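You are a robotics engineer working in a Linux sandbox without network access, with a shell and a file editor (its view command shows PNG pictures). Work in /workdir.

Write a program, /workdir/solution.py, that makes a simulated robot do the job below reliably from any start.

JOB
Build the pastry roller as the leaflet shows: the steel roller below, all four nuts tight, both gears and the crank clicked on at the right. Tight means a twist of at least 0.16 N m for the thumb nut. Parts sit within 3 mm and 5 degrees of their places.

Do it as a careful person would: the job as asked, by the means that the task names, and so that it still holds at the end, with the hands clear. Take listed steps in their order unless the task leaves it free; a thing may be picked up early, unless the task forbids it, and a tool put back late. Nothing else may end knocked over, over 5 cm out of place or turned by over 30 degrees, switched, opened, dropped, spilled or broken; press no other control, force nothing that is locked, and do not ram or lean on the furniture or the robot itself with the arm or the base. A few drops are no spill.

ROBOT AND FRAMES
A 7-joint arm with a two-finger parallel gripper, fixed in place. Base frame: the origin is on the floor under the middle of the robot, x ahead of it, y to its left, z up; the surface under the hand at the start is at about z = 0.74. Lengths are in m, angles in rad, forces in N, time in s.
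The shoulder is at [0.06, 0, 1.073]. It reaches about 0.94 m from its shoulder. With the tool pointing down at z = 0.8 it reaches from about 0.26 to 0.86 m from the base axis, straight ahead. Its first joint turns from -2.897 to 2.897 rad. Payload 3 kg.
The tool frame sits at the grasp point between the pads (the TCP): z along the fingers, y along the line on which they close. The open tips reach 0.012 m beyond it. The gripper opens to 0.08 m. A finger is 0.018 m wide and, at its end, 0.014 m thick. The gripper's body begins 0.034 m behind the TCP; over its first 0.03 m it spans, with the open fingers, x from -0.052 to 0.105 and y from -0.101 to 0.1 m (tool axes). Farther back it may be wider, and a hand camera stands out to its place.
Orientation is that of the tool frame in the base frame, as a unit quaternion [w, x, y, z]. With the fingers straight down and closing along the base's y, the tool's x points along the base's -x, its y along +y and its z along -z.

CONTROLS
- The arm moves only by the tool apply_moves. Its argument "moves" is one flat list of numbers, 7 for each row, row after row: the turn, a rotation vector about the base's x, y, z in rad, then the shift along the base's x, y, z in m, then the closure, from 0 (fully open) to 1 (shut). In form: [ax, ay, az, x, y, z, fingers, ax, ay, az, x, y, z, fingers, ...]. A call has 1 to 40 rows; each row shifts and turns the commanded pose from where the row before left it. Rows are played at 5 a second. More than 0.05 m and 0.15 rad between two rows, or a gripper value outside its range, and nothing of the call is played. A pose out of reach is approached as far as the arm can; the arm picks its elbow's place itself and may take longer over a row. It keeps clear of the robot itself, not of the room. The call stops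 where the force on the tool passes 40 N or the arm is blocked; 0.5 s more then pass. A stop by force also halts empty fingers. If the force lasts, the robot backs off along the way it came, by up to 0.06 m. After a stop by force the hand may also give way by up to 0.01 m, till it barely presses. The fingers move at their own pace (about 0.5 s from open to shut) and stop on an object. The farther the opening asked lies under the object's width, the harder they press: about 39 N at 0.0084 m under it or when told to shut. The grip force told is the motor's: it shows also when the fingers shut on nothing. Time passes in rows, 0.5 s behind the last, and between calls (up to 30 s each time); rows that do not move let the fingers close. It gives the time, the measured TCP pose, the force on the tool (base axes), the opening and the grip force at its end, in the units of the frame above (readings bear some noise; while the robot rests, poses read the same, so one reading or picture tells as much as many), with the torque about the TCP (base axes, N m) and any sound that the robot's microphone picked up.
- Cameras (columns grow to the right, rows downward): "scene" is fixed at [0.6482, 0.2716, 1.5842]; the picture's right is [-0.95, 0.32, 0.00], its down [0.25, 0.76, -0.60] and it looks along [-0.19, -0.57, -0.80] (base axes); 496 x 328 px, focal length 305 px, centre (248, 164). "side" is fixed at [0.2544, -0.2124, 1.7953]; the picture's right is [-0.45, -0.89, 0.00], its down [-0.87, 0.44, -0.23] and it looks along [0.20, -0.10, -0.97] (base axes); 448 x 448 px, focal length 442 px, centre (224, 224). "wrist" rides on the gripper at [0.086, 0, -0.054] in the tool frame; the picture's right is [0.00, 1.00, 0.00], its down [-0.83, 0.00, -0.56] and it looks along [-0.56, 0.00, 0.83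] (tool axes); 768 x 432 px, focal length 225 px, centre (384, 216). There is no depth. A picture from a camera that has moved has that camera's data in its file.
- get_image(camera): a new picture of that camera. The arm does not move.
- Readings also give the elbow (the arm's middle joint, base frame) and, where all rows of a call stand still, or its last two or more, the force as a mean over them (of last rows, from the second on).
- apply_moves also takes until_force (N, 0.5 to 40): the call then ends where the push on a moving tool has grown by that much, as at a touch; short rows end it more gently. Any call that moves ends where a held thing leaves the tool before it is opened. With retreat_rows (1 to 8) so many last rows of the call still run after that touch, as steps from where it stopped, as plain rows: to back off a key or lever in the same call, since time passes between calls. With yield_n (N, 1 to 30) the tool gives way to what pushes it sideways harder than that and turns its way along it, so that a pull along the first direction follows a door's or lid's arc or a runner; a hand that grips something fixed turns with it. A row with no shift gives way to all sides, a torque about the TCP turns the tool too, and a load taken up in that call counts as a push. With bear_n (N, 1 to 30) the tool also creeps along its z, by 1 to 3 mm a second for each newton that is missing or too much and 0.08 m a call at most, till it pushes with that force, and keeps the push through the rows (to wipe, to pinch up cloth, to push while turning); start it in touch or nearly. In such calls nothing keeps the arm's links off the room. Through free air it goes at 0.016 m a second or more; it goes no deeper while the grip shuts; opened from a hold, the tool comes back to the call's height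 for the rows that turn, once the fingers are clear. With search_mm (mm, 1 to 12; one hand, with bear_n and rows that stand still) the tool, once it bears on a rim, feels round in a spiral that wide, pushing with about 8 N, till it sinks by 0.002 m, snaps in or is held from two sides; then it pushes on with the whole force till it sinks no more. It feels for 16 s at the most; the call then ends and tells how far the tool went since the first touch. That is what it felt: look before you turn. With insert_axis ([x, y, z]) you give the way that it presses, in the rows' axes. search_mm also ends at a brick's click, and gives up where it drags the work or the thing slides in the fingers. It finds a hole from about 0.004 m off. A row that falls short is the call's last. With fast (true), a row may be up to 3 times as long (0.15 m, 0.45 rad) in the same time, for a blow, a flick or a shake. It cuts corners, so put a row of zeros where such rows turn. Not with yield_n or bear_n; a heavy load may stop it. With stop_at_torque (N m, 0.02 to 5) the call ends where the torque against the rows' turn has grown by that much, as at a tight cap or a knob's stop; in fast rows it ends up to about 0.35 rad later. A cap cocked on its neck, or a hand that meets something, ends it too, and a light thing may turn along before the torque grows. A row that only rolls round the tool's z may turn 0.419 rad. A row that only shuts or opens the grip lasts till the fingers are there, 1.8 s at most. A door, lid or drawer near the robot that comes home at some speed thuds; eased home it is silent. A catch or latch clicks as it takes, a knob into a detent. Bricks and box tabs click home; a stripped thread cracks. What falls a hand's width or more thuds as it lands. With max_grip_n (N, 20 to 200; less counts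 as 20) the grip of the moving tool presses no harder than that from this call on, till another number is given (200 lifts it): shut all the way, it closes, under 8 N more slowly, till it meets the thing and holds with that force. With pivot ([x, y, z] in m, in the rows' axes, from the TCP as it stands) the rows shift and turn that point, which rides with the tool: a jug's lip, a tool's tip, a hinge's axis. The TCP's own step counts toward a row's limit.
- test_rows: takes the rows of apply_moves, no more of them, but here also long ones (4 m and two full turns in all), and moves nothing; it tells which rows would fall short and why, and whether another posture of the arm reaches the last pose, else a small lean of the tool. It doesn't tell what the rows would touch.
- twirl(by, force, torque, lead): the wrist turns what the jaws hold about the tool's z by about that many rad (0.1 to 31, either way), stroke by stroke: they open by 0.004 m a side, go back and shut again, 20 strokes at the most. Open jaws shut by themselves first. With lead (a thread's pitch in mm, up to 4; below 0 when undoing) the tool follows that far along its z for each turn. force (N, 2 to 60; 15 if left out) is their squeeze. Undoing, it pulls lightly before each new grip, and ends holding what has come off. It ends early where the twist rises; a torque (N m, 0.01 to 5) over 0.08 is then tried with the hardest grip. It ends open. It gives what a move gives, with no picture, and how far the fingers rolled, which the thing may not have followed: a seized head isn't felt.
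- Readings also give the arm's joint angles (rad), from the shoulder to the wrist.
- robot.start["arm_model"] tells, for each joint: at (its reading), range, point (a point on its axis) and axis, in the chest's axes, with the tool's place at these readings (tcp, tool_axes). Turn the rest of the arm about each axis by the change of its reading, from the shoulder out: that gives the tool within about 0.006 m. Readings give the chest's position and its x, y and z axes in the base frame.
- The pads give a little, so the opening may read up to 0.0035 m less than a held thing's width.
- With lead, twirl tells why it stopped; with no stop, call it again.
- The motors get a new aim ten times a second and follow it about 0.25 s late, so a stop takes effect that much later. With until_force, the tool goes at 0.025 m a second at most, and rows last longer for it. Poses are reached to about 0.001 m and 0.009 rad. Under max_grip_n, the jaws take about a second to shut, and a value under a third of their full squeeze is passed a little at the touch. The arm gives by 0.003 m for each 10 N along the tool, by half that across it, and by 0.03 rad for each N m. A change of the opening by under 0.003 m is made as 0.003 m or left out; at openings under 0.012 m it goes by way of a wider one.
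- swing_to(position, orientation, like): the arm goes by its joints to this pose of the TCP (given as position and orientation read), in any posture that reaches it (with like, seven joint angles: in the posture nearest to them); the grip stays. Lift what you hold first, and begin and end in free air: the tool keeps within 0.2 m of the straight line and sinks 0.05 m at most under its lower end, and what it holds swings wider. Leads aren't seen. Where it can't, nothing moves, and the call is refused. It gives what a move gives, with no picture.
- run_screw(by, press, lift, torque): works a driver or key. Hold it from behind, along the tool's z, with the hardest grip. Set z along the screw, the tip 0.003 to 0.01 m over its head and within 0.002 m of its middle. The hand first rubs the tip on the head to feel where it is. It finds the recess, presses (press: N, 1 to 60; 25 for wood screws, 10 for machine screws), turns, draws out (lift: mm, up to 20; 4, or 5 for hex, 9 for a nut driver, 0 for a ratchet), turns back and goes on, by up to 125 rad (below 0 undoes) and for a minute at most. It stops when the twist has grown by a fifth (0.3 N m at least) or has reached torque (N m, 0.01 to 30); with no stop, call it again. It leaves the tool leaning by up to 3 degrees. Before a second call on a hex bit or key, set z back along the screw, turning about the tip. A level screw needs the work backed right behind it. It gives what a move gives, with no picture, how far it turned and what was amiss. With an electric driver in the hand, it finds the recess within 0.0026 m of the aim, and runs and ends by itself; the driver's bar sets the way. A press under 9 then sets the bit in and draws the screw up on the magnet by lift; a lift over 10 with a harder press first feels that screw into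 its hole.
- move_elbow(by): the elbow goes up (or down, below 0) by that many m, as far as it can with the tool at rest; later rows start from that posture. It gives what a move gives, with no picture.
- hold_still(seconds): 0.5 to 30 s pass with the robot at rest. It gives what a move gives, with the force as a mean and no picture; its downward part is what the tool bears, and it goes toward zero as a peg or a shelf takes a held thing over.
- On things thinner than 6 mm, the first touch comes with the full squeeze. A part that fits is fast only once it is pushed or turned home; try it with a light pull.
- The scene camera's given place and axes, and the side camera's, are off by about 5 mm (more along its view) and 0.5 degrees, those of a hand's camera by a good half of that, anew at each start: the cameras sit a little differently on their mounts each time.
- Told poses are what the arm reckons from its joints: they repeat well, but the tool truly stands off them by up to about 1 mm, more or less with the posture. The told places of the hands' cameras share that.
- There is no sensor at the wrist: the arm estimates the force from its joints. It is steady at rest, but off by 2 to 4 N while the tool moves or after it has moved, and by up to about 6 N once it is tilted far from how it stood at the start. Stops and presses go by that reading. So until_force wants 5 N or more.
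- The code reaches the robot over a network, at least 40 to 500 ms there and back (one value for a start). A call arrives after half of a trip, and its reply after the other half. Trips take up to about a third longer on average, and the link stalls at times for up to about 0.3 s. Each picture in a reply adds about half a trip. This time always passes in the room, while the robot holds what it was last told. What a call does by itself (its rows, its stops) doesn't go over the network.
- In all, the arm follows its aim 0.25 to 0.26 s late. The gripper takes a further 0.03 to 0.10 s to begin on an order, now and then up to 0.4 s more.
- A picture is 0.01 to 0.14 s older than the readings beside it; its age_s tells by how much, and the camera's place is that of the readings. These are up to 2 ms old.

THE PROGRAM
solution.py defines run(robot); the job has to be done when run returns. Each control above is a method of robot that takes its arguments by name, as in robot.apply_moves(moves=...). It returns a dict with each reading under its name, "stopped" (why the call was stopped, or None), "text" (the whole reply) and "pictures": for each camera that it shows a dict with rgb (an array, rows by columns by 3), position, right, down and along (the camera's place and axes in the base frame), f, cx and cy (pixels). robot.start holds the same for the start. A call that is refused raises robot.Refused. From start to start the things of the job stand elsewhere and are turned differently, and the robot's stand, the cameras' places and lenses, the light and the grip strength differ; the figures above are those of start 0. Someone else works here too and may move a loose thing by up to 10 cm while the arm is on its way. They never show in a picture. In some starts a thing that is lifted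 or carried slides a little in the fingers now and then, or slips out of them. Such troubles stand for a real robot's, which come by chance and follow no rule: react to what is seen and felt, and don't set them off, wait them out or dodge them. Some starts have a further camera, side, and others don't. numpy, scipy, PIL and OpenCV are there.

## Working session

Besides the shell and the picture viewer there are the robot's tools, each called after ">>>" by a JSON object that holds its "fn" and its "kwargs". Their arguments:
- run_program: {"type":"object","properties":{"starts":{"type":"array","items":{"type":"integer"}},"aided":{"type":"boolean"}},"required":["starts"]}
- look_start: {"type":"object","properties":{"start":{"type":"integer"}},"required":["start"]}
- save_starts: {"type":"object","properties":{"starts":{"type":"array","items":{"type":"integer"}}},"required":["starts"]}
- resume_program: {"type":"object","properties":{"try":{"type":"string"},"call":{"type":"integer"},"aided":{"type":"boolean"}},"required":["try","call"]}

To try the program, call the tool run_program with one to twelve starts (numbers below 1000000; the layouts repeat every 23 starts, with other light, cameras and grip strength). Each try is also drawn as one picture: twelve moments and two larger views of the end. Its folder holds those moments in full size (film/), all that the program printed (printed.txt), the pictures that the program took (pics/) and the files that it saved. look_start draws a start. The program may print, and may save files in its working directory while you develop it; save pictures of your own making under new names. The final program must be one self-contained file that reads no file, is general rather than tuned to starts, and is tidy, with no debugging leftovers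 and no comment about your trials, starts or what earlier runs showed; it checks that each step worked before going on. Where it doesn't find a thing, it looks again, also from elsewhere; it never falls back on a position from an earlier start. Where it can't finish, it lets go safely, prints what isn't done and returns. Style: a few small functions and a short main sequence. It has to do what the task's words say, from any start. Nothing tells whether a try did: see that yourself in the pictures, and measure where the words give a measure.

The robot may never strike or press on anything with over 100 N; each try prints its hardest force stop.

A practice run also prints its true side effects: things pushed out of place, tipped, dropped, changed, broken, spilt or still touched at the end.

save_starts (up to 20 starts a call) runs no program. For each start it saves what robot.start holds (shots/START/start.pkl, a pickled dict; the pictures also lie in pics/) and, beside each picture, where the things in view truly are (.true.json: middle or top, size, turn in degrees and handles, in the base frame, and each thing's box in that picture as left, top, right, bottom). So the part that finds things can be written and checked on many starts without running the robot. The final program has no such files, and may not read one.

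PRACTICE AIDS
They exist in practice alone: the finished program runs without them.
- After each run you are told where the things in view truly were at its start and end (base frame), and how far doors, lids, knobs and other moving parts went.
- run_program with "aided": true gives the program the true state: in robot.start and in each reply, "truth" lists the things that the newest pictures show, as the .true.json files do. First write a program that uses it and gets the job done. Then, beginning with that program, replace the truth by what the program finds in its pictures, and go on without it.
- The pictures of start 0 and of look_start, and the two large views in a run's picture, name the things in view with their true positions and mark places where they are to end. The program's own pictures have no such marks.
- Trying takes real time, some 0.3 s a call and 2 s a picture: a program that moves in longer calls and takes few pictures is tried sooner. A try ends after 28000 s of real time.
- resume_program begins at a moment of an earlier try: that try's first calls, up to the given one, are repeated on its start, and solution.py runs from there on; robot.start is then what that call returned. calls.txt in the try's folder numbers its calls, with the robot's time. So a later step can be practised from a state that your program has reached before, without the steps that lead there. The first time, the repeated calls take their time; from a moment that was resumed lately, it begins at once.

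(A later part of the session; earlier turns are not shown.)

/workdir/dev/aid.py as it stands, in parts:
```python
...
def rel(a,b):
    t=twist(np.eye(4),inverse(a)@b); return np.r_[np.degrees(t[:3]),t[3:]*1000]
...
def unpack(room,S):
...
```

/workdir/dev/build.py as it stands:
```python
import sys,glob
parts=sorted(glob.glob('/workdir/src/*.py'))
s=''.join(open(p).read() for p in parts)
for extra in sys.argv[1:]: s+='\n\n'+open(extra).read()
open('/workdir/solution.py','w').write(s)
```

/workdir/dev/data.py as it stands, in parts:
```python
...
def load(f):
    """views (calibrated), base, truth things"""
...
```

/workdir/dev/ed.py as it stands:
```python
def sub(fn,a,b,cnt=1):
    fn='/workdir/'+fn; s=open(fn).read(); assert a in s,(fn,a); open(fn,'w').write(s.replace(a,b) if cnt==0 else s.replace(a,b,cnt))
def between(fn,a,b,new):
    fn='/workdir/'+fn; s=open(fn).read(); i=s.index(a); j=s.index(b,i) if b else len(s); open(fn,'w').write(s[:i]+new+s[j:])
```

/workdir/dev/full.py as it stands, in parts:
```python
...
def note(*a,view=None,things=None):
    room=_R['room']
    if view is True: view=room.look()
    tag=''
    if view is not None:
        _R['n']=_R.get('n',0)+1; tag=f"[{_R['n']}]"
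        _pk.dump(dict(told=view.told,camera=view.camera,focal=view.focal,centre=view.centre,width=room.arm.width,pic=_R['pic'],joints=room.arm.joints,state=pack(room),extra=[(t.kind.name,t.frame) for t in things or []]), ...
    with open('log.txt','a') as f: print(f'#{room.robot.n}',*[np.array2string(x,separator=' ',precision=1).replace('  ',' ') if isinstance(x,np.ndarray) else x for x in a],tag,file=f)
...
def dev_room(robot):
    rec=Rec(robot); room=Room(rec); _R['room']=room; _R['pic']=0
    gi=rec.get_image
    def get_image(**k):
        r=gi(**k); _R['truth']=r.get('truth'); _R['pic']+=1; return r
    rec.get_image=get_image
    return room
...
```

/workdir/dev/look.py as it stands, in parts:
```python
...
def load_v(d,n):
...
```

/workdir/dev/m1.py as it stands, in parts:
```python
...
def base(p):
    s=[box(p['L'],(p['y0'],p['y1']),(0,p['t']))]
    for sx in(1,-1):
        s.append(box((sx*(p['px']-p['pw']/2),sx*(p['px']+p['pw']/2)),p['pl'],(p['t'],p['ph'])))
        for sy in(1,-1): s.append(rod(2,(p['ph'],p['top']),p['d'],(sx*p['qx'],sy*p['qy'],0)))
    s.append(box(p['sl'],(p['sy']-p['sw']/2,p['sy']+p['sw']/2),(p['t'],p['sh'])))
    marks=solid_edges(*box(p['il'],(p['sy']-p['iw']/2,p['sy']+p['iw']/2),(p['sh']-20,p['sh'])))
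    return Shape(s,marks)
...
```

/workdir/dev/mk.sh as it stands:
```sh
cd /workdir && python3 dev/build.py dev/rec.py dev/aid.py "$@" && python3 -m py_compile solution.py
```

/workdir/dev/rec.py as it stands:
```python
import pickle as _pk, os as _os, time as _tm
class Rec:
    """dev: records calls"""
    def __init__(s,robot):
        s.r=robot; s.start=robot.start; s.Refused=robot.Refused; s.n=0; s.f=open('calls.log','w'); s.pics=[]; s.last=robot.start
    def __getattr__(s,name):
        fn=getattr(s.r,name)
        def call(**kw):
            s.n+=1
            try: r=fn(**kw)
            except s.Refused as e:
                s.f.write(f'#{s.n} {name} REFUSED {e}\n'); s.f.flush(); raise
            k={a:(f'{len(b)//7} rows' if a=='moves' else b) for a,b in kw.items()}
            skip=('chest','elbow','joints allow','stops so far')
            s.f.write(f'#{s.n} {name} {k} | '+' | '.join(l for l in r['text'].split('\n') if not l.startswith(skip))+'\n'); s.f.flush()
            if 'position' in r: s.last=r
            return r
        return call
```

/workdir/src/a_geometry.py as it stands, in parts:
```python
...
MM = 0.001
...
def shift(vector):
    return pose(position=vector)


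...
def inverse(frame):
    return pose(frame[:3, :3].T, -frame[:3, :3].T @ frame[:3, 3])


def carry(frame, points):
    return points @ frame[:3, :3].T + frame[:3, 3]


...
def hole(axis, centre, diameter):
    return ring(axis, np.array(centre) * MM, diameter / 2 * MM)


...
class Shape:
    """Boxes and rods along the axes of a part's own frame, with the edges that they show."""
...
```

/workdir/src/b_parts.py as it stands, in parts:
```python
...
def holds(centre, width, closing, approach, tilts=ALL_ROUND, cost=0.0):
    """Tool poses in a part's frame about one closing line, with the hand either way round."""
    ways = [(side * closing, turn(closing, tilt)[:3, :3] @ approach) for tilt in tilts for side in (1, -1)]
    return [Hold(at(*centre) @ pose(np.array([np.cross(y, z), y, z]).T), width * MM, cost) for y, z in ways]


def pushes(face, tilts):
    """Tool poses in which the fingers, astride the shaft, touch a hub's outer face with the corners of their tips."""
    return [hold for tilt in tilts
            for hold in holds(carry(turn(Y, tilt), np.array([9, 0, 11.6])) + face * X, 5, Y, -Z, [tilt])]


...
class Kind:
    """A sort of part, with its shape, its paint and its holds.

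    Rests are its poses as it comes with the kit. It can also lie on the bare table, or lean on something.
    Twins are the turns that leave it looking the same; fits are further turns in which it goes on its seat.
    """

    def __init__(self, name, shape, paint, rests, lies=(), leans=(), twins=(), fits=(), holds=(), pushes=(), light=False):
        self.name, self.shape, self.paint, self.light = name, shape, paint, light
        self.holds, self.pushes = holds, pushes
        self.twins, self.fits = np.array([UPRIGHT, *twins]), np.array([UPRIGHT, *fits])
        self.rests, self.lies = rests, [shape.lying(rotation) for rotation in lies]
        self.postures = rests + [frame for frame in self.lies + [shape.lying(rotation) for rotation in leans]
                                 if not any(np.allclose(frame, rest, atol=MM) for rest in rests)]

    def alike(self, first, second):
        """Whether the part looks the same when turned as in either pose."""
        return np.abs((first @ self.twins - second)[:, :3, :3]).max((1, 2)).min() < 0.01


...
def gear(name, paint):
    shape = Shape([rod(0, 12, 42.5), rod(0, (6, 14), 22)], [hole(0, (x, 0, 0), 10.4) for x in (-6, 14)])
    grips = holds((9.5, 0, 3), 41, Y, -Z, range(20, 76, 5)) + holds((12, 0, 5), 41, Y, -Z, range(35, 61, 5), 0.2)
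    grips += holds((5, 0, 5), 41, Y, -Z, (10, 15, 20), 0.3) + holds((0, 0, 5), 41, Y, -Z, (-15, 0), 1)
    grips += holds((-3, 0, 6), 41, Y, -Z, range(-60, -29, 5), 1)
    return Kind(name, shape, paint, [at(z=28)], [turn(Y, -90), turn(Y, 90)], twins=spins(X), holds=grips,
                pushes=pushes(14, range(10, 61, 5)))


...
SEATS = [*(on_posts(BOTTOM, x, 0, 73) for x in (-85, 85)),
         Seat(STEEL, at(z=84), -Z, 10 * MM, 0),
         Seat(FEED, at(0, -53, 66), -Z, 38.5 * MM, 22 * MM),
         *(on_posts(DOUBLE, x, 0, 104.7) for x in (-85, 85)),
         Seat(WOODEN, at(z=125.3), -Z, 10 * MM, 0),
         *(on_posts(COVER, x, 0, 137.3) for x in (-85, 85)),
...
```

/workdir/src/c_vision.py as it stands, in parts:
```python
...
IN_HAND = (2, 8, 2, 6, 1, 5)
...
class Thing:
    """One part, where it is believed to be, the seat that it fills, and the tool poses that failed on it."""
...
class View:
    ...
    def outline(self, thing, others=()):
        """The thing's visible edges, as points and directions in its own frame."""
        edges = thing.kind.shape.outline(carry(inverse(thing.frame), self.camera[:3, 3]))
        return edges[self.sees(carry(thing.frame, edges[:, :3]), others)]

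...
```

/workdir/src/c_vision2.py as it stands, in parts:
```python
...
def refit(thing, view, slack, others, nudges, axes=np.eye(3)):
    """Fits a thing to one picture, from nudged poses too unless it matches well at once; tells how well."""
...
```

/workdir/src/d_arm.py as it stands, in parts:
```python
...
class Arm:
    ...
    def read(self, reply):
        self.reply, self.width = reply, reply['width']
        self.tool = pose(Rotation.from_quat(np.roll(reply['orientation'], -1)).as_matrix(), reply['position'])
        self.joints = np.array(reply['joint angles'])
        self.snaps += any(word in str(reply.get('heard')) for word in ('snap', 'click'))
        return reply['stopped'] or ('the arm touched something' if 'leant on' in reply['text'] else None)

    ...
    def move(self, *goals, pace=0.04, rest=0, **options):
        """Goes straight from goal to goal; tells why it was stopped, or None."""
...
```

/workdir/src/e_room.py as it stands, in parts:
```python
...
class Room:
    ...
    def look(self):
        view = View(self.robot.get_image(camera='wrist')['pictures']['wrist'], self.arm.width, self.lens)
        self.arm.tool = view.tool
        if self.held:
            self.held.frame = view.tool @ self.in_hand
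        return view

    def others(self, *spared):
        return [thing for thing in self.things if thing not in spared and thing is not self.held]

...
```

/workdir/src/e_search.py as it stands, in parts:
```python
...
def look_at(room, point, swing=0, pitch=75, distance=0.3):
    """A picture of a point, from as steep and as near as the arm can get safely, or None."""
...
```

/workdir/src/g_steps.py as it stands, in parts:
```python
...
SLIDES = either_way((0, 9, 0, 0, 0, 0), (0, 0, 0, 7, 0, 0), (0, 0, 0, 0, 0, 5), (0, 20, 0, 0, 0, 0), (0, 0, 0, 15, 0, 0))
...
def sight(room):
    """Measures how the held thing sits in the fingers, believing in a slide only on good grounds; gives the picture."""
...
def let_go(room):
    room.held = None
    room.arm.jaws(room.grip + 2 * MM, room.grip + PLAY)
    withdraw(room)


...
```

View /workdir/runs/027_start6/film.png

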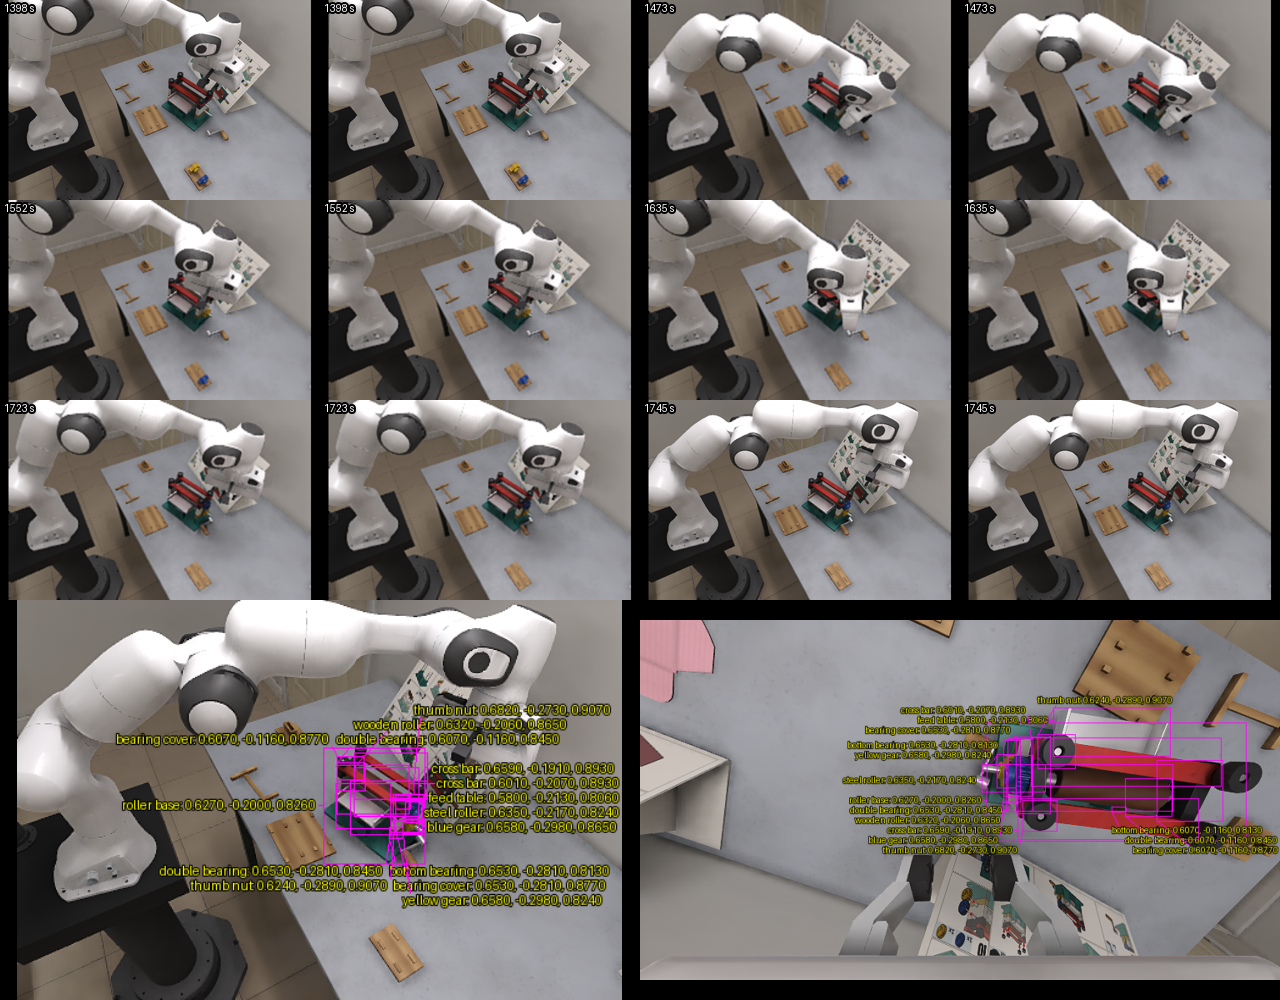

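```bash
cd /workdir; cat > tmp/m.py <<'E'
import sys,cv2,numpy as np
d=sys.argv[1]; ims=[]
for n in sys.argv[2:]:
    im=cv2.imread(f'{d}/pics/{n}_wrist.png')[::-1,::-1]; im=(255*(im/255.)**0.75).astype(np.uint8); ims.append(im)
ims+=[np.zeros_like(ims[0])]*(len(ims)%2)
cv2.imwrite('/workdir/tmp/a.png',np.vstack([np.hstack(ims[i:i+2]) for i in range(0,len(ims),2)]))
E
python3 tmp/m.py runs/027_start6 785 789 791 794 798 806
```

```text
(no output)
```

View /workdir/tmp/a.png

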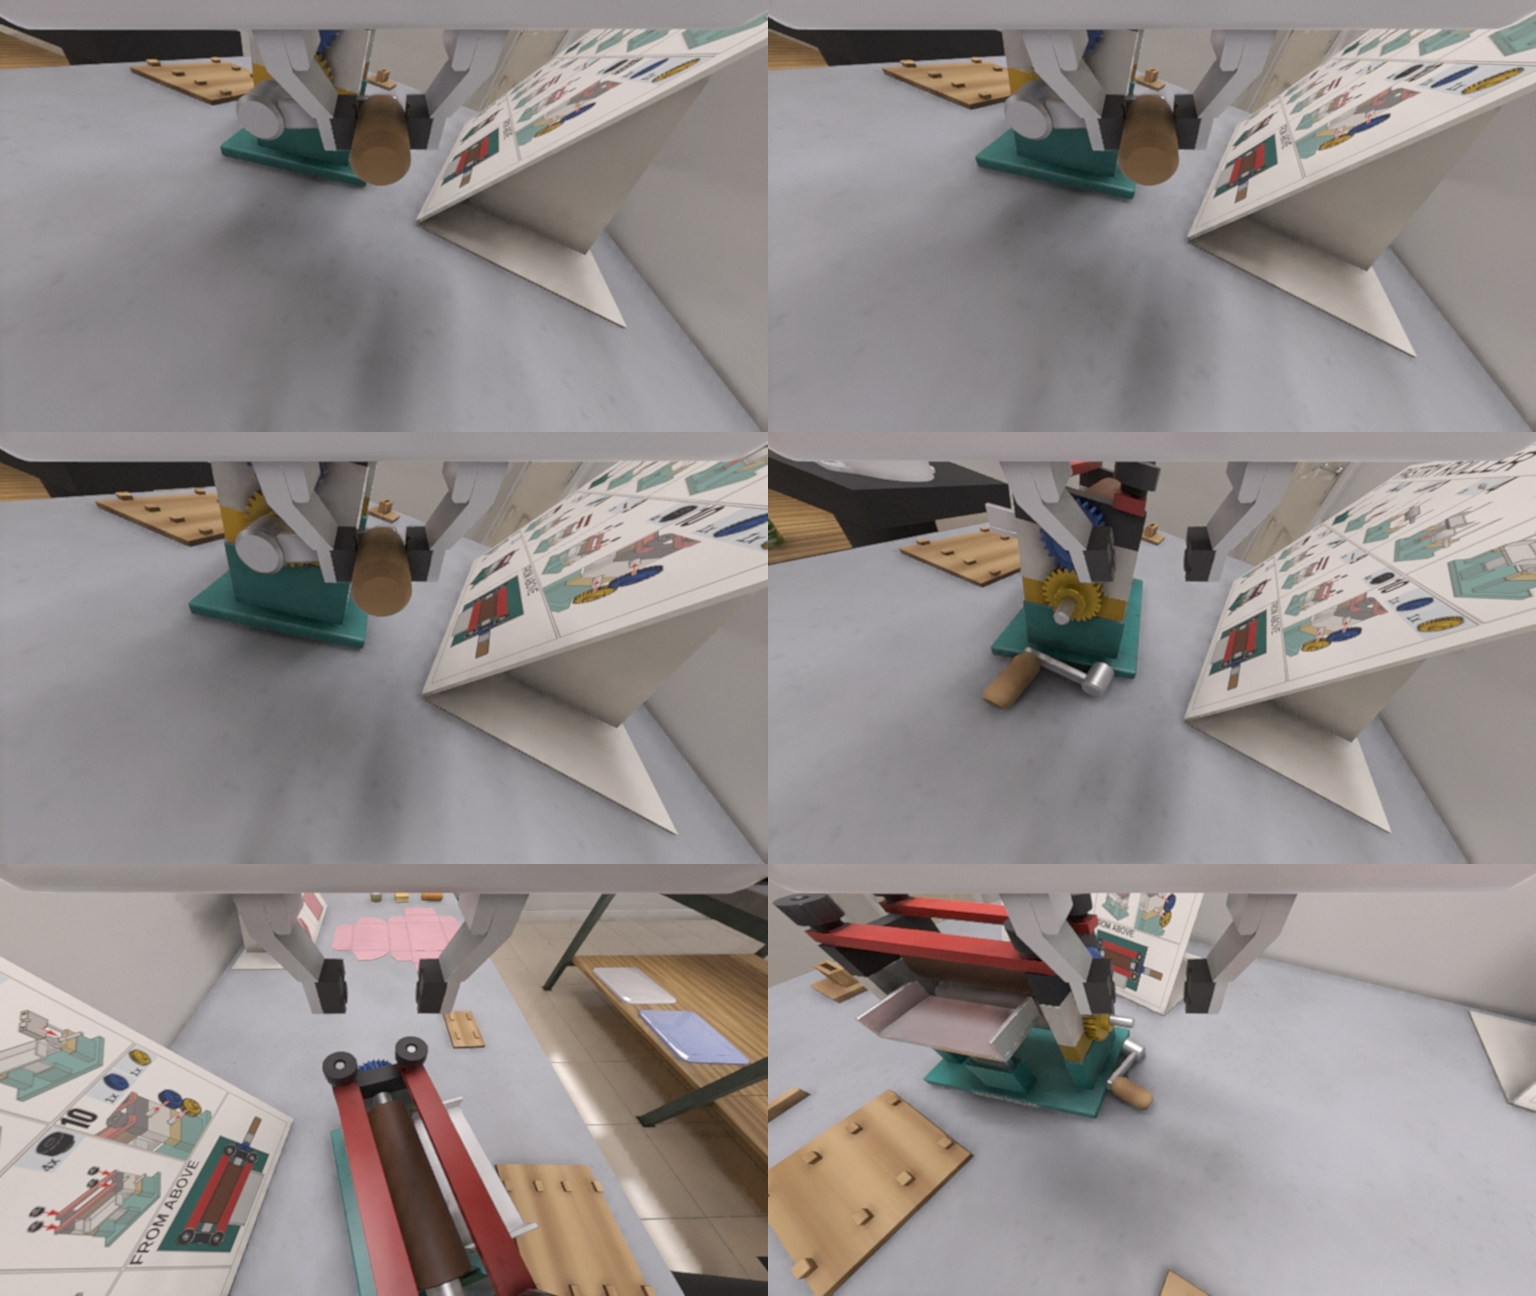

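```bash
cd /workdir; wc -l runs/027_start6/calls.txt; sed -n '680,686p;722,735p' runs/027_start6/calls.txt; sed -n '141,146p' runs/027_start6/calls.log | cut -c1-120; cat dev/x_res.py dev/rehearse.py dev/lib.py; grep -h -i "heard" runs/027_start6/calls.log | cut -c1-420
```

```text
773 runs/027_start6/calls.txt
680 1612.9 s apply_moves
681 1615.3 s swing_to
682 1616.2 s apply_moves
683 1616.3 s get_image
684 1618.8 s apply_moves
685 1621.1 s swing_to
686 1622.1 s apply_moves
722 1672.9 s apply_moves
723 1674.5 s swing_to
724 1675.4 s apply_moves
725 1675.6 s get_image
726 1677.0 s apply_moves
727 1677.2 s get_image
728 1678.3 s apply_moves
729 1678.5 s get_image
730 1680.6 s apply_moves
731 1680.8 s get_image
732 1683.0 s apply_moves
733 1684.6 s apply_moves
734 1684.8 s get_image
735 1687.3 s apply_moves
#141 apply_moves {'moves': '1 rows'} | t: 1612.9 | position: [0.6236, -0.2782, 0.9736] | orientation: [0.05, 0.23, 0.972
#142 swing_to {'position': [0.6337130427534923, -0.3102946529603308, 0.9764633294190315], 'like': [-0.5233380581757481, 
#143 apply_moves {'moves': '1 rows'} | t: 1616.2 | position: [0.6336, -0.31, 0.9762] | orientation: [0.007, -0.29, 0.957
#144 get_image {'camera': 'wrist'} | taken
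#145 apply_moves {'moves': '1 rows'} | t: 1618.8 | position: [0.6336, -0.31, 0.9762] | orientation: [0.007, -0.29, 0.957
#146 swing_to {'position': [0.6949105413953187, -0.40858447909546336, 0.8406793961638277], 'like': [-0.6177802510807144,
def restore(robot,fn,start=46):
    robot.start={**pickle.load(open(f'/workdir/shots/0/start.pkl','rb')),**robot.start}
    room=Room(Rec(robot)); S=pickle.load(open(fn,'rb')); room.lens=S['lens']
    K={**KINDS,'base':BASE,'leaflet':LEAFLET,'crank':CRANK}
    for n,f,s in S['things']:
        t=Thing(K[n],f); room.things.append(t)
        if s: t.seat=s
    room.base=room.things[0]; room.arm.closure=closure(room.arm.width)
    return room
def dump(room,tag):
    pickle.dump(dict(lens=room.lens,things=[(t.kind.name,t.frame,hasattr(t,'seat')) for t in room.things]),open(f'state_{room.robot.n}_{tag}.pkl','wb')); print('state',room.robot.n,tag)
def tr(room,name):
    r=room.robot.get_image(camera='wrist'); B=inverse(room.base.frame)
    return [((carry(B,np.array(t['centre']))*1000).round(1).tolist(),t['yaw'],t['tilt']) for t in r['truth'] if t['name']==name]
def brief(r): return ' | '.join(l for l in r['text'].split('\n') if not l.startswith(('chest','elbow','joint','orientation','mean')))
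exec(open('/workdir/dev/lib.py').read())
class Fake:
    def __init__(s,st): s.start=st
def truth_room(s):
    st=pickle.load(open(f'/workdir/shots/{s}/start.pkl','rb')); room=Room(Fake(st)); T={}
    for f in _g.glob(f'/workdir/shots/{s}/pics/*.true.json'):
        for t in json.load(open(f))['things']: T[(t['name'],tuple(t['centre']))]=t
    return room
def rehearse(room,name):
    out=[]; t0=time.time()
    for seat in SEATS:
        if not room.loose(seat.kind): out.append(f'{seat.kind.name[:5]}:MISSING'); continue
        for k in range(5):
            plan=plan_step(room,seat)
            if not plan: out.append(f'{seat.kind.name[:5]}:NONE'); th=room.loose(seat.kind)[0]; th.frame=goal_at(room,seat).frames[0]; th.seat=seat; room.merge(th); break
            plan.thing.frame=shift(0*Z)@plan.place.tool@inverse(plan.hold.frame)
            if plan.goal.seat:
                plan.thing.seat=seat; room.merge(plan.thing); out.append(f'{plan.cost:.1f}'); break
            out.append(f'[{plan.thing.kind.name[:5]} {plan.cost:.1f}]')
    print(name,' '.join(out),f'{time.time()-t0:.0f}s',flush=True)
def load_room(fn):
    S=pickle.load(open(fn,'rb')); room=Room(Fake(S['start'])); unpack(room,S); return room
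if __name__=='__main__':
    for fn in sys.argv[1:]: rehearse(load_room(fn),fn.split('/')[1][4:])
# dev helpers on top of the sources
import glob as _g, pickle, json, sys, time
for _p in sorted(_g.glob('/workdir/src/*.py')): exec(compile(open(_p).read(),_p,'exec'))
exec(open('/workdir/dev/aid.py').read())
def run_view(fn,lens,width=0.08):
    d=json.load(open(fn[:-4]+'.json')); d=d.get('camera',d) if isinstance(d.get('camera'),dict) else d
    d['rgb']=cv2.imread(fn)[...,::-1]; v=View(d,width,lens); v.name=fn.split('/')[-1][:3]; return v
def run_views(d,lens): return [run_view(f,lens) for f in sorted(_g.glob(d+'/pics/*wrist.png'))[1:]]
#96 apply_moves {'moves': '7 rows', 'until_force': 16} | t: 1559.1 | position: [0.6638, -0.3198, 0.8355] | orientation: [-0.101, 0.597, 0.792, 0.077] | force: [1.8, -3.8, -1.7] | torque: [-0.51, 0.04, -0.29] | width: 0.0155 | finger_force: 0.0 | joint angles: [-0.538, 0.803, 0.012, 1.456, 0.192, 1.075, 0.656] | heard: snap
#128 apply_moves {'moves': '6 rows', 'until_force': 12} | t: 1599.2 | position: [0.6601, -0.3051, 0.8678] | orientation: [-0.136, 0.595, 0.785, 0.104] | force: [-1.2, -3.1, 2.4] | torque: [-0.1, 0.03, -0.27] | width: 0.0394 | finger_force: 39.5 | joint angles: [-0.546, 0.763, 0.021, 1.435, 0.239, 1.206, 0.651] | heard: snap
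```

```bash
cd /workdir; ls start0/pics pics | head -30; ls tmp | head -80
```

```text
pics:

start0/pics:
000_scene.json
000_scene.png
000_side.json
000_side.png
000_wrist.json
000_wrist.png
a.png
b.png
ba.py
ba2.py
basefit.pkl
basefit2.pkl
calls.log
explib.py
leaf0.png
leaf1.png
leaf10.png
leaf11.png
leaf2.png
leaf3.png
leaf4.png
leaf5.png
leaf6.png
leaf7.png
leaf8.png
leaf9.png
m.py
m_scene0.png
m_scene1.png
m_side0.png
m_side1.png
m_wrist0.png
m_wrist1.png
mont.py
o1
o2
res_cfg.py
sheet.py
t1.py
t10.py
t11.py
t2.py
t3.py
t4.py
t5.py
t6.py
t7.py
t8.py
t9.py
tri.py
u1.py
u2.py
u3.py
u4.py
u5.py
```

```bash
cd /workdir; cat > dev/x8.py <<'E'
def run(robot):
    S=_pk.load(open('/workdir/runs/027_start6/v44.pkl','rb'))['state']; robot.start={**S['start'],**robot.start}; room=dev_room(robot); unpack(room,S)
    arm=room.arm; arm.opening=0; seat=SEATS[17]; way=room.base.frame[:3,:3]@seat.way
    def rep(tag):
        sight(room); r=arm.reply
        note(tag, rel(room.base.frame@seat.frame,room.held.frame).round(1), 'F',np.array(r['force'])@room.base.frame[:3,:3], 'T',np.array(r['torque'])@room.base.frame[:3,:3]*10, arm.snaps, rel(room.base.frame,arm.tool)[3:])
    rep('start')
    for i in range(6):
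        s=arm.move(shift(2*MM*way)@arm.aim,pace=0.002,rest=1,until_force=20); rep(f'push {s}')
        if arm.snaps: break
    if arm.snaps:
        let_go(room); note('after',view=True)
        room.robot.hold_still(seconds=3); note('after',view=True)
        for a in ((-60,45),(0,40),(60,45)): note('look',view=look_at(room,carry(room.base.frame,np.array([.14,0,.07])),*a,0.2))
E
sh dev/mk.sh dev/full.py dev/x8.py
```

```text
(no output)
```

>>> {"fn": "resume_program", "kwargs": {"try": "027_start6", "call": 731, "aided": true}}

```text
start 6: the program ran to its end; ended at 1726 s after 26 calls; force stops 0; side effects: none; picture: runs/028_start6/film.png
truly, at the start (base frame, m): roller base middle [0.628, -0.2, 0.826], turned -74.0 degrees; bottom bearing middle [0.798, 0.172, 0.751], turned -21.0 degrees; bottom bearing middle [0.617, 0.033, 0.751], turned -85.0 degrees; double bearing middle [0.592, 0.108, 0.761], turned -13.0 degrees; double bearing middle [0.715, 0.131, 0.761], turned 87.0 degrees; bearing cover middle [0.633, -0.026, 0.752], turned 65.0 degrees; bearing cover middle [0.52, 0.038, 0.752], turned 19.0 degrees; steel roller middle [0.408, -0.179, 0.768], turned 178.0 degrees; wooden roller middle [0.48, -0.17, 0.768], turned 178.0 degrees; feed table middle [0.473, 0.231, 0.792], turned 156.0 degrees; cross bar middle [0.386, 0.053, 0.756], turned -84.0 degrees; cross bar middle [0.438, 0.058, 0.756], turned -84.0 degrees; yellow gear middle [0.484, -0.476, 0.768], turned -178.0 degrees; blue gear middle [0.487, -0.528, 0.768], turned -178.0 degrees; thumb nut middle [0.417, -0.341, 0.748], turned 61.0 degrees; thumb nut middle [0.398, -0.438, 0.748], turned 94.0 degrees
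truly, at the end (base frame, m): roller base middle [0.627, -0.2, 0.826], turned -74.0 degrees; bottom bearing middle [0.653, -0.281, 0.813], turned -74.0 degrees; bottom bearing middle [0.607, -0.116, 0.813], turned -74.0 degrees; double bearing middle [0.653, -0.281, 0.845], turned -74.0 degrees; double bearing middle [0.607, -0.116, 0.845], turned 106.0 degrees; bearing cover middle [0.653, -0.28, 0.877], turned 106.0 degrees; bearing cover middle [0.606, -0.117, 0.877], turned -74.0 degrees; steel roller middle [0.635, -0.218, 0.824], turned -164.0 degrees; wooden roller middle [0.632, -0.206, 0.865], turned -164.0 degrees; feed table middle [0.579, -0.213, 0.806], turned -75.0 degrees; cross bar middle [0.601, -0.206, 0.893], turned 106.0 degrees; cross bar middle [0.659, -0.191, 0.893], turned -74.0 degrees; yellow gear middle [0.658, -0.298, 0.824], turned -164.0 degrees; blue gear middle [0.658, -0.298, 0.865], turned -164.0 degrees; thumb nut middle [0.624, -0.289, 0.907], turned 174.0 degrees; thumb nut middle [0.682, -0.273, 0.907], turned -87.0 degrees
```

```bash
cd /workdir; cat runs/028_start6/log.txt; grep -i heard runs/028_start6/calls.log | cut -c1-400; ls runs/028_start6/pics/*.png | tail -6
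```

```text
#1 sight 0.67 0.7 [-0.  0.1 0. -0.3 -0. -0.1] [1]
#1 start [107.6  2.3 -0.6  3.8 -0.8  0.7] F [-1.8 -1.6 -0.8] T [-1. -3.1 -4. ] 0 [154.5 56.5 105.4] 
#3 sight 0.67 0.7 [ 0. -0. -0. -0. -0. -0.] [2]
#3 push None [107.5  2.6 -0.7  3.5 -1.  0.2] F [ 1.3 -0.4 -1.3] T [-0.2 -5.4 -2.3] 0 [154.1 56.5 104.7] 
#5 sight 0.7 0.7 [-0.1 -0.  0.  0.  0.  0. ] [3]
#5 push None [107.6  2.6 -0.4  2.5 -1.2  0.1] F [ 3.7 -0.4 -1.5] T [ 1.2 -6.7 -1.3] 0 [153.  56.4 104.8] 
#7 sight 0.67 0.69 [-0. -0.1 0.  0.1 0.  0. ] [4]
#7 push None [107.7  2.4 -0.4  1.4 -1.1  0.4] F [ 4.5 -0.5 -0.8] T [ 1. -6.5 -0.5] 0 [152.  56.2 105.2] 
#9 sight 0.7 0.71 [-0.3 -0.4 0.  0.2 -0.1 0.1] [5]
#9 push None [108.  1.4 -0.5 -0.  -0.9  0.5] F [6. 0.4 0.6] T [-0.6 -5.4 -2.6] 1 [151.3 56. 105.7] 
#12 after [6]
#14 after [7]
#18 look [8]
#22 look [9]
#26 look [10]
#8 apply_moves {'moves': '2 rows', 'until_force': 20} | t: 1698.6 | position: [0.7256, -0.3318, 0.8465] | orientation: [-0.175, 0.796, -0.58, -0.013] | force: [2.0, -5.7, 0.6] | torque: [-0.54, -0.09, -0.26] | width: 0.0211 | finger_force: 40.0 | joint angles: [-0.599, 0.887, 0.094, 1.326, 0.344, 0.953, -2.623] | heard: snap
runs/028_start6/pics/801_wrist.png
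runs/028_start6/pics/804_wrist.png
runs/028_start6/pics/806_wrist.png
runs/028_start6/pics/810_wrist.png
runs/028_start6/pics/814_wrist.png
runs/028_start6/pics/819_wrist.png
```

```bash
cd /workdir; python3 tmp/m.py runs/028_start6 801 804 806 810 814 819
```

```text
(no output)
```

View /workdir/tmp/a.png

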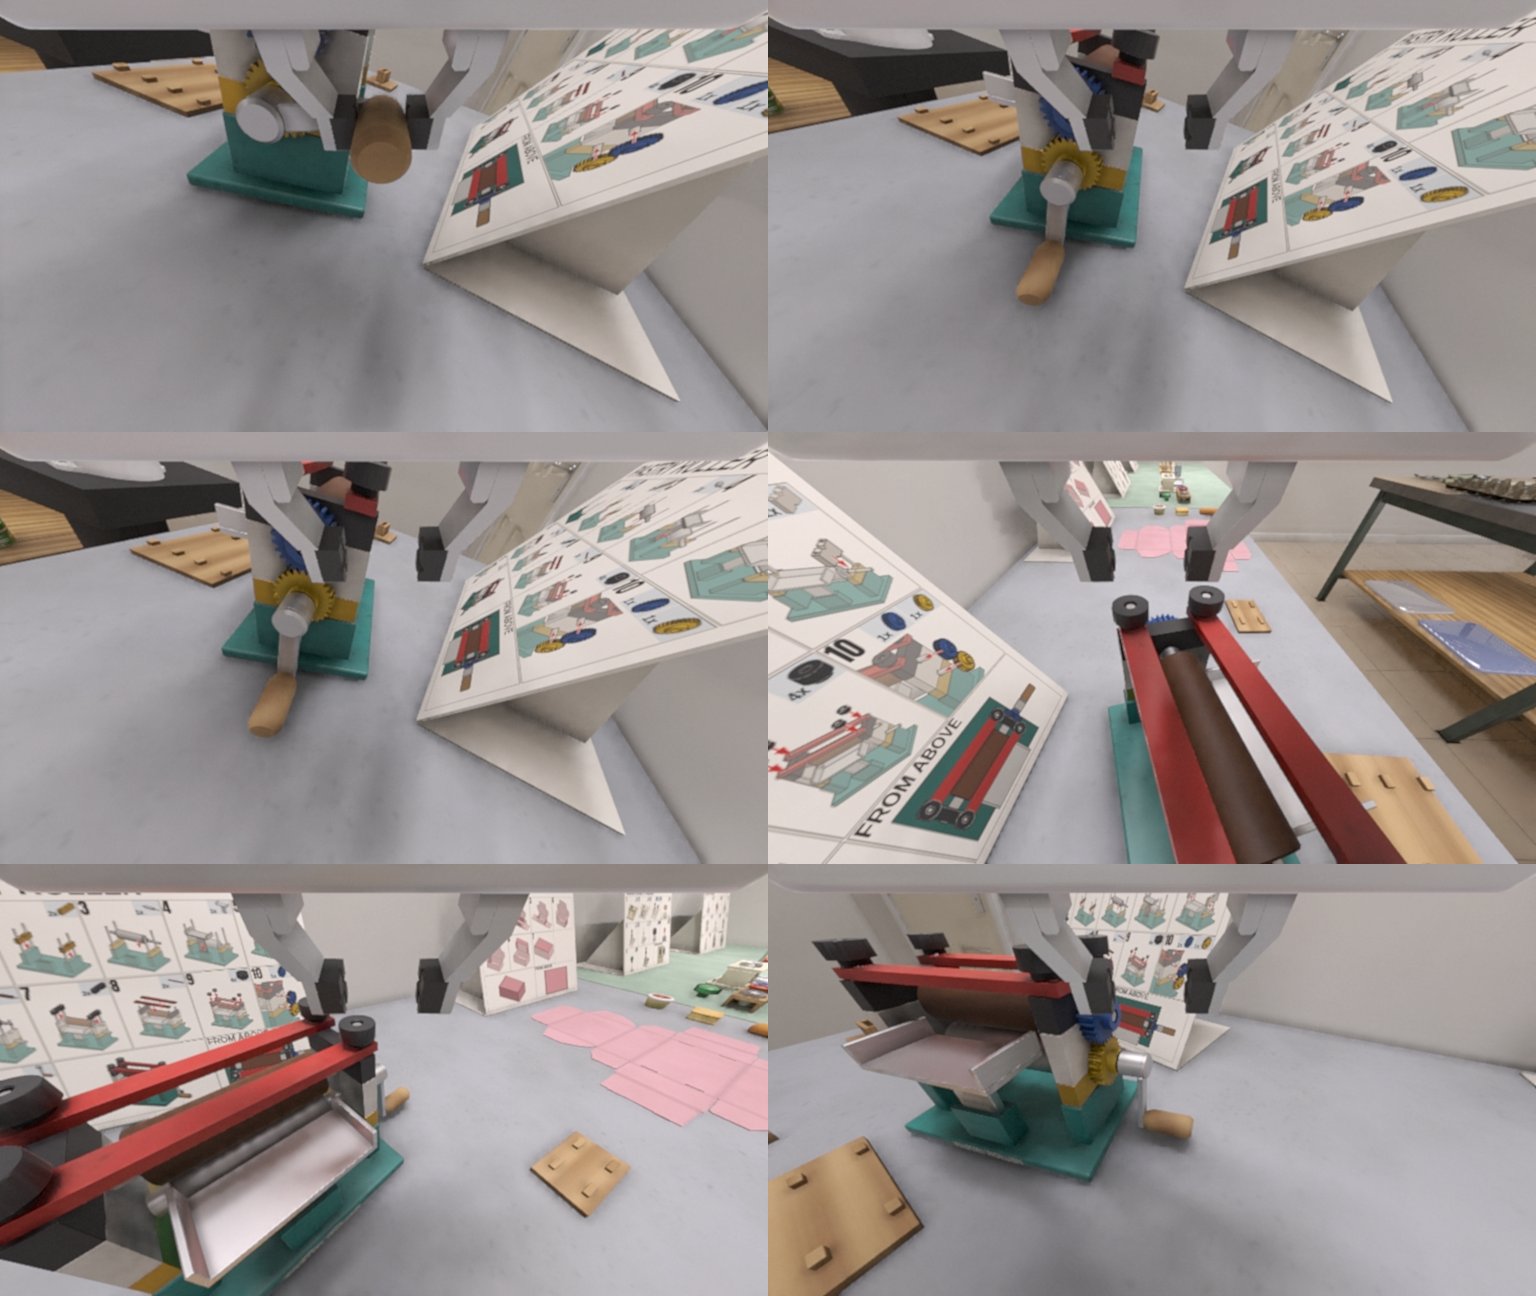

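```bash
cd /workdir; head -48 runs/027_start6/log.txt; OMP_NUM_THREADS=1 python3 dev/look.py 027_start6:1 027_start6:3 027_start6:5 027_start6:22 027_start6:30 027_start6:33
```

```text
#0 SEAT 15 yellow gear cpu 0 wall 0 
#0 plan yellow gear True 4.2 [ -0. -160.  -0.  10.  0.  3.] 
#4 relook 0.66 [-0. -0. -0.4 0.1 0.1 0. ] 
#6 grip None -1.3 
#8 sight 0.44 0.52 [ 0.  2.4 -0.1 -3.6 -0.2 4.6] [1]
#12 sight 0.51 0.54 [ 0.  0.1 -0. -0.  0.  0. ] [2]
#12 base 0.6 0.6 [ 0.  1.3 -0.5 0.4] [ 0.  1.4 -0.5 0.4] 
#14 sight 0.49 0.48 [ 0.  0. -0. -0.1 0.  0. ] [3]
#16 sight 0.44 0.45 [ 0.  0.1 -0. -0.  0.  0.1] [4]
#18 sight 0.32 0.42 [ 0.1 -0.9 -0.2 -0.4 0.1 0.3] [5]
#18 went 39.7 9.0 [-0.8, 0.8, -0.9] 0 
#20 sight 0.4 0.42 [ 0. -0.1 -0.  0.1 0.  0.1] [6]
#20 went 39.5 9.0 [-0.2, 1.5, -1.3] 0 
#25 sight 0.37 0.52 [-0. -3.8 0.2 0.1 -0.1 -0.6] [7]
#25 base 0.55 0.6 [-0.3 -0.2 -0.4 0.2] [-0.5 -0.2 -0.1 0.4] 
#27 sight 0.5 0.5 [-0. -0.1 0. -0. -0.1 -0. ] [8]
#29 sight 0.38 0.4 [-0.  0.1 0.  0. -0.1 -0. ] [9]
#31 sight 0.37 0.45 [-0. -0.6 0.1 0.  0.1 0.2] [10]
#31 went 39.6 9.0 [-0.4, 0.7, -1.0] 0 
#33 sight 0.42 0.48 [-0.1 3.5 0.3 -0.4 0.1 1.7] [11]
#33 went 39.4 9.0 [-1.8, -0.7, -2.3] 0 
#38 sight 0.4 0.48 [-0.1 -5.6 0.4 0.5 -0.2 -2.1] [12]
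#38 base 0.62 0.61 [-0.1 0.  0.2 0. ] [-0.1 0.  0.3 0. ] 
#40 sight 0.48 0.5 [ 0.  0. -0.  0. -0. -0.1] [13]
#42 sight 0.38 0.48 [ 0.2 4. -0.4 -0.5 0.3 1.6] [14]
#44 sight 0.37 0.49 [-0. -5.6 0.  2.1 0.1 -2.7] [15]
#44 went 40.7 9.0 [-1.0, 1.1, -1.5] 0 
#47 sight 0.0 0.0 [ 0. -0. -0. 0. -0. 0.] [16]
#47 went 29.6 9.0 [0.8, 1.7, -1.9] 0 
#49 TROUBLE the yellow gear does not go on [17]
#53 sight 0.39 0.57 [-0.  3.4 0.1 -1.2 -0.2 1.6] [18]
#56 plan yellow gear True 4.2 [ -0. -160.  -0.  10.  0.  3.] 
#60 relook 0.52 [ 0. -0.  0.7 1. -0.1 -0. ] 
#62 grip None -1.6 
#64 sight 0.42 0.61 [-0. -0.6 0.1 -2.4 -0.1 1.9] [19]
#68 sight 0.51 0.58 [ 0.  3. -0. -0.8 -0.1 1.2] [20]
#68 base 0.59 0.62 [-0.1 0.3 -0.2 -0. ] [-0.1 0.3 -0.1 -0. ] 
#70 sight 0.49 0.56 [ 0.1 -1.6 -0.4 0.5 0.1 -0.8] [21]
#72 sight 0.51 0.55 [-0. -0.1 0. -0.  0.  0. ] [22]
#74 sight 0.38 0.4 [-0. -0.2 0.  0.2 0.  0.2] [23]
#74 went 40.7 9.0 [-1.5, 1.6, -0.6] 0 
#77 sight 0.0 0.0 [ 0. 0. -0. -0. -0. 0.] [24]
#77 went 7.9 9.0 [-2.4, 2.4, -1.0] 0 
#80 inspect 0.47 [ 0. -0.2 -0.2 8.4 0.1 0.1] [25]
#92 base 0.55 0.55 [0.2 0.3 0.6 1.5] [0.2 0.3 0.6 1.5] 
#92 again 0.65 [ 0.  0.6 0.2 8.9 -1.3 -0.7] [26]
#97 pressed 0.7 False [1.8, -3.8, -1.7] 1 [27]
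#99 inspect 0.0 [ 0. 0. -0. 0. 0. 0.] [28]
```

View /workdir/tmp/a.png

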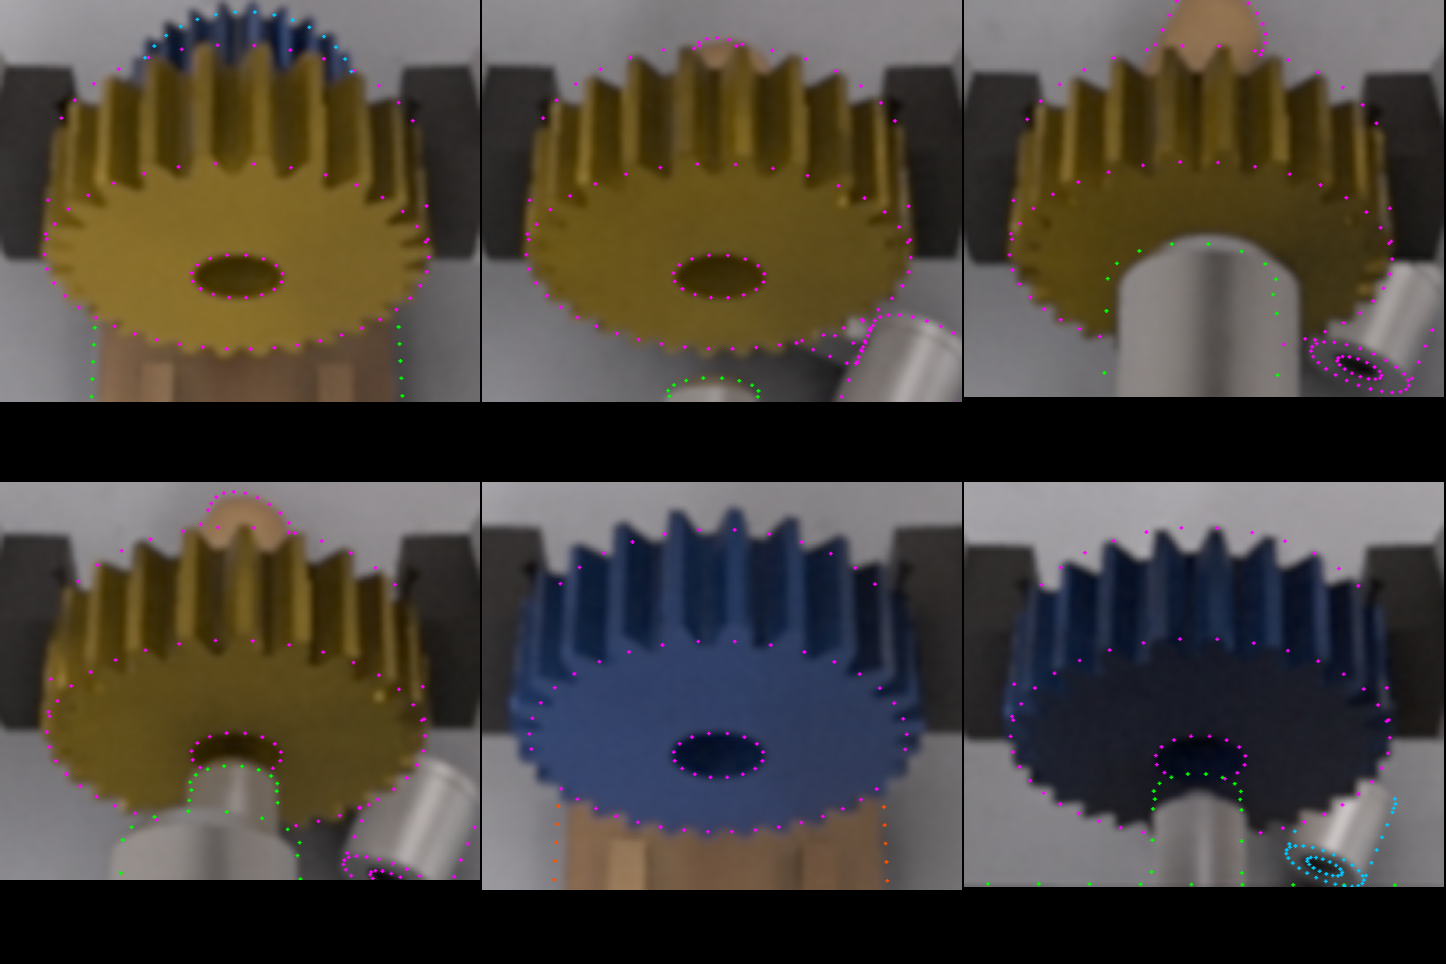

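```bash
cd /workdir; cat > tmp/e1.py <<'E'
exec(open('/workdir/dev/ed.py').read())
sub('src/b_parts.py','''    def __init__(self, name, shape, paint, rests, lies=(), leans=(), twins=(), fits=(), holds=(), pushes=(), light=False):
        self.name, self.shape, self.paint, self.light = name, shape, paint, light
''','''    def __init__(self, name, shape, paint, rests, lies=(), leans=(), twins=(), fits=(), holds=(), pushes=(),
                 light=False, close=None):
        self.name, self.shape, self.close, self.paint, self.light = name, shape, close or shape, paint, light
''')
sub('src/b_parts.py','''    Twins are the turns''','''    From close by, a part may show only some edges of its shape truly.
    Twins are the turns''')
sub('src/b_parts.py','''    grips = holds((9.5, 0, 3), 41''','''    close = Shape(shape.solids[1:], [hole(0, (x, 0, 0), 10.4) for x in (-6, 14)] * 3, shape.solids[:1])
    grips = holds((9.5, 0, 3), 41''')
sub('src/b_parts.py','''pushes=pushes(14, range(10, 61, 5)))''','''pushes=pushes(14, range(10, 61, 5)), close=close)''')
sub('src/c_vision.py','''        edges = thing.kind.shape.outline(carry(inverse(thing.frame), self.camera[:3, 3]))
''','''        eye = carry(inverse(thing.frame), self.camera[:3, 3])
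        edges = (thing.kind.close if np.linalg.norm(eye) < 0.115 else thing.kind.shape).outline(eye)
''')
E
python3 tmp/e1.py; cat > tmp/t12.py <<'E'
exec(open('/workdir/dev/look.py').read().split("if __name__")[0])
for n in [1,2,3,4,7,8,12,13,18,19,20,21,22,30,31,32,33]:
    room,v,_=load_v('/workdir/runs/027_start6',n); th=room.held
    hold=[h for h in th.kind.holds if np.allclose(rel(np.eye(4),h.frame).round(0),[0,-160,0,10,0,3],atol=1)][0]
    prior=v.tool@inverse(hold.frame); out=[]
    for d in (10.2,10.4,10.6):
        th.kind.close=Shape(th.kind.shape.solids[1:], [hole(0, (x, 0, 0), d) for x in (-6, 14)] * 3, th.kind.shape.solids[:1])
        t=Thing(th.kind,prior); m=refit(t,v,IN_HAND,room.others(),SLIDES,v.tool[:3,:3]); out.append(f'{m:.2f} {rel(prior,t.frame).round(1)[[1,3,4,5]]}')
    print(n,th.kind.name[:4],round(np.linalg.norm(th.frame[:3,3]-v.camera[:3,3]),3),*out)
E
OMP_NUM_THREADS=1 python3 tmp/t12.py
```

```text
1 yell 0.097 1.00 [-0.3 -0.3  0.1  2.1] 1.00 [-0.4  0.5  0.2  0.7] 1.00 [-0.6  1.2  0.2 -0.6]
2 yell 0.097 1.00 [-0.1 -0.5  0.2  2.4] 1.00 [-0.3  0.2  0.2  1.2] 1.00 [-0.5  0.9  0.2 -0.1]
3 yell 0.097 1.00 [ 0.2 -0.4  0.1  2.2] 1.00 [-0.   0.3  0.2  1. ] 1.00 [-0.3  1.   0.2 -0.3]
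4 yell 0.096 0.84 [ 1.3 -0.8  0.2  2.7] 0.85 [ 0.9 -0.1  0.2  1.6] 0.84 [0.5 0.6 0.2 0.3]
7 yell 0.096 1.00 [ 5.7 -0.6  0.1  3.4] 1.00 [5.5 0.2 0.2 2. ] 1.00 [5.4 0.9 0.2 0.8]
8 yell 0.096 1.00 [ 5.2 -0.6  0.2  3.3] 1.00 [5.1 0.2 0.2 2. ] 1.00 [4.9 0.9 0.2 0.8]
12 yell 0.095 1.00 [ 8.7 -0.4  0.2  3.4] 1.00 [8.4 0.3 0.2 2.2] 1.00 [8.2 1.  0.2 1. ]
13 yell 0.096 1.00 [ 8.7 -0.3  0.2  3.3] 1.00 [8.4 0.4 0.2 2. ] 1.00 [8.1 1.1 0.2 0.8]
18 yell 0.096 1.00 [7.  0.1 0.1 2.6] 1.00 [6.7 0.8 0.1 1.4] 1.00 [6.5 1.6 0.1 0.1]
19 yell 0.099 1.00 [-0.3 -0.9  0.1  1.2] 1.00 [-0.6 -0.3  0.2  0.1] 1.00 [-0.7  0.5  0.2 -1.3]
20 yell 0.098 1.00 [-0.3 -1.   0.1  1.4] 1.00 [-0.5 -0.4  0.2  0.2] 1.00 [-0.7  0.4  0.2 -1.1]
21 yell 0.099 1.00 [-0.  -1.1  0.2  1.5] 1.00 [-0.3 -0.4  0.2  0.2] 1.00 [-0.5  0.3  0.2 -1. ]
22 yell 0.099 0.96 [-0.6 -1.5  0.1  2.3] 0.96 [-0.7 -0.9  0.1  1.2] 0.89 [-0.9 -0.3  0.2  0.1]
30 blue 0.105 1.00 [ 0.  -0.1  0.2  1. ] 1.00 [-0.2  0.6  0.2 -0.2] 1.00 [-0.4  1.3  0.2 -1.4]
31 blue 0.105 0.84 [ 0.5 -0.4  0.2  1.6] 0.84 [0.3 0.3 0.2 0.3] 0.84 [-0.   0.9  0.2 -0.8]
32 blue 0.099 0.50 [ 1.2 -0.6  0.2  1.8] 0.50 [ 0.7 -0.1  0.2  0.9] 0.51 [ 0.4  0.5  0.2 -0.1]
33 blue 0.099 1.00 [ 4.2 -9.8  0.1  5. ] 1.00 [ 4.1 -9.4  0.1  4. ] 1.00 [ 1.1 -8.2  0.1  1.9]
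```

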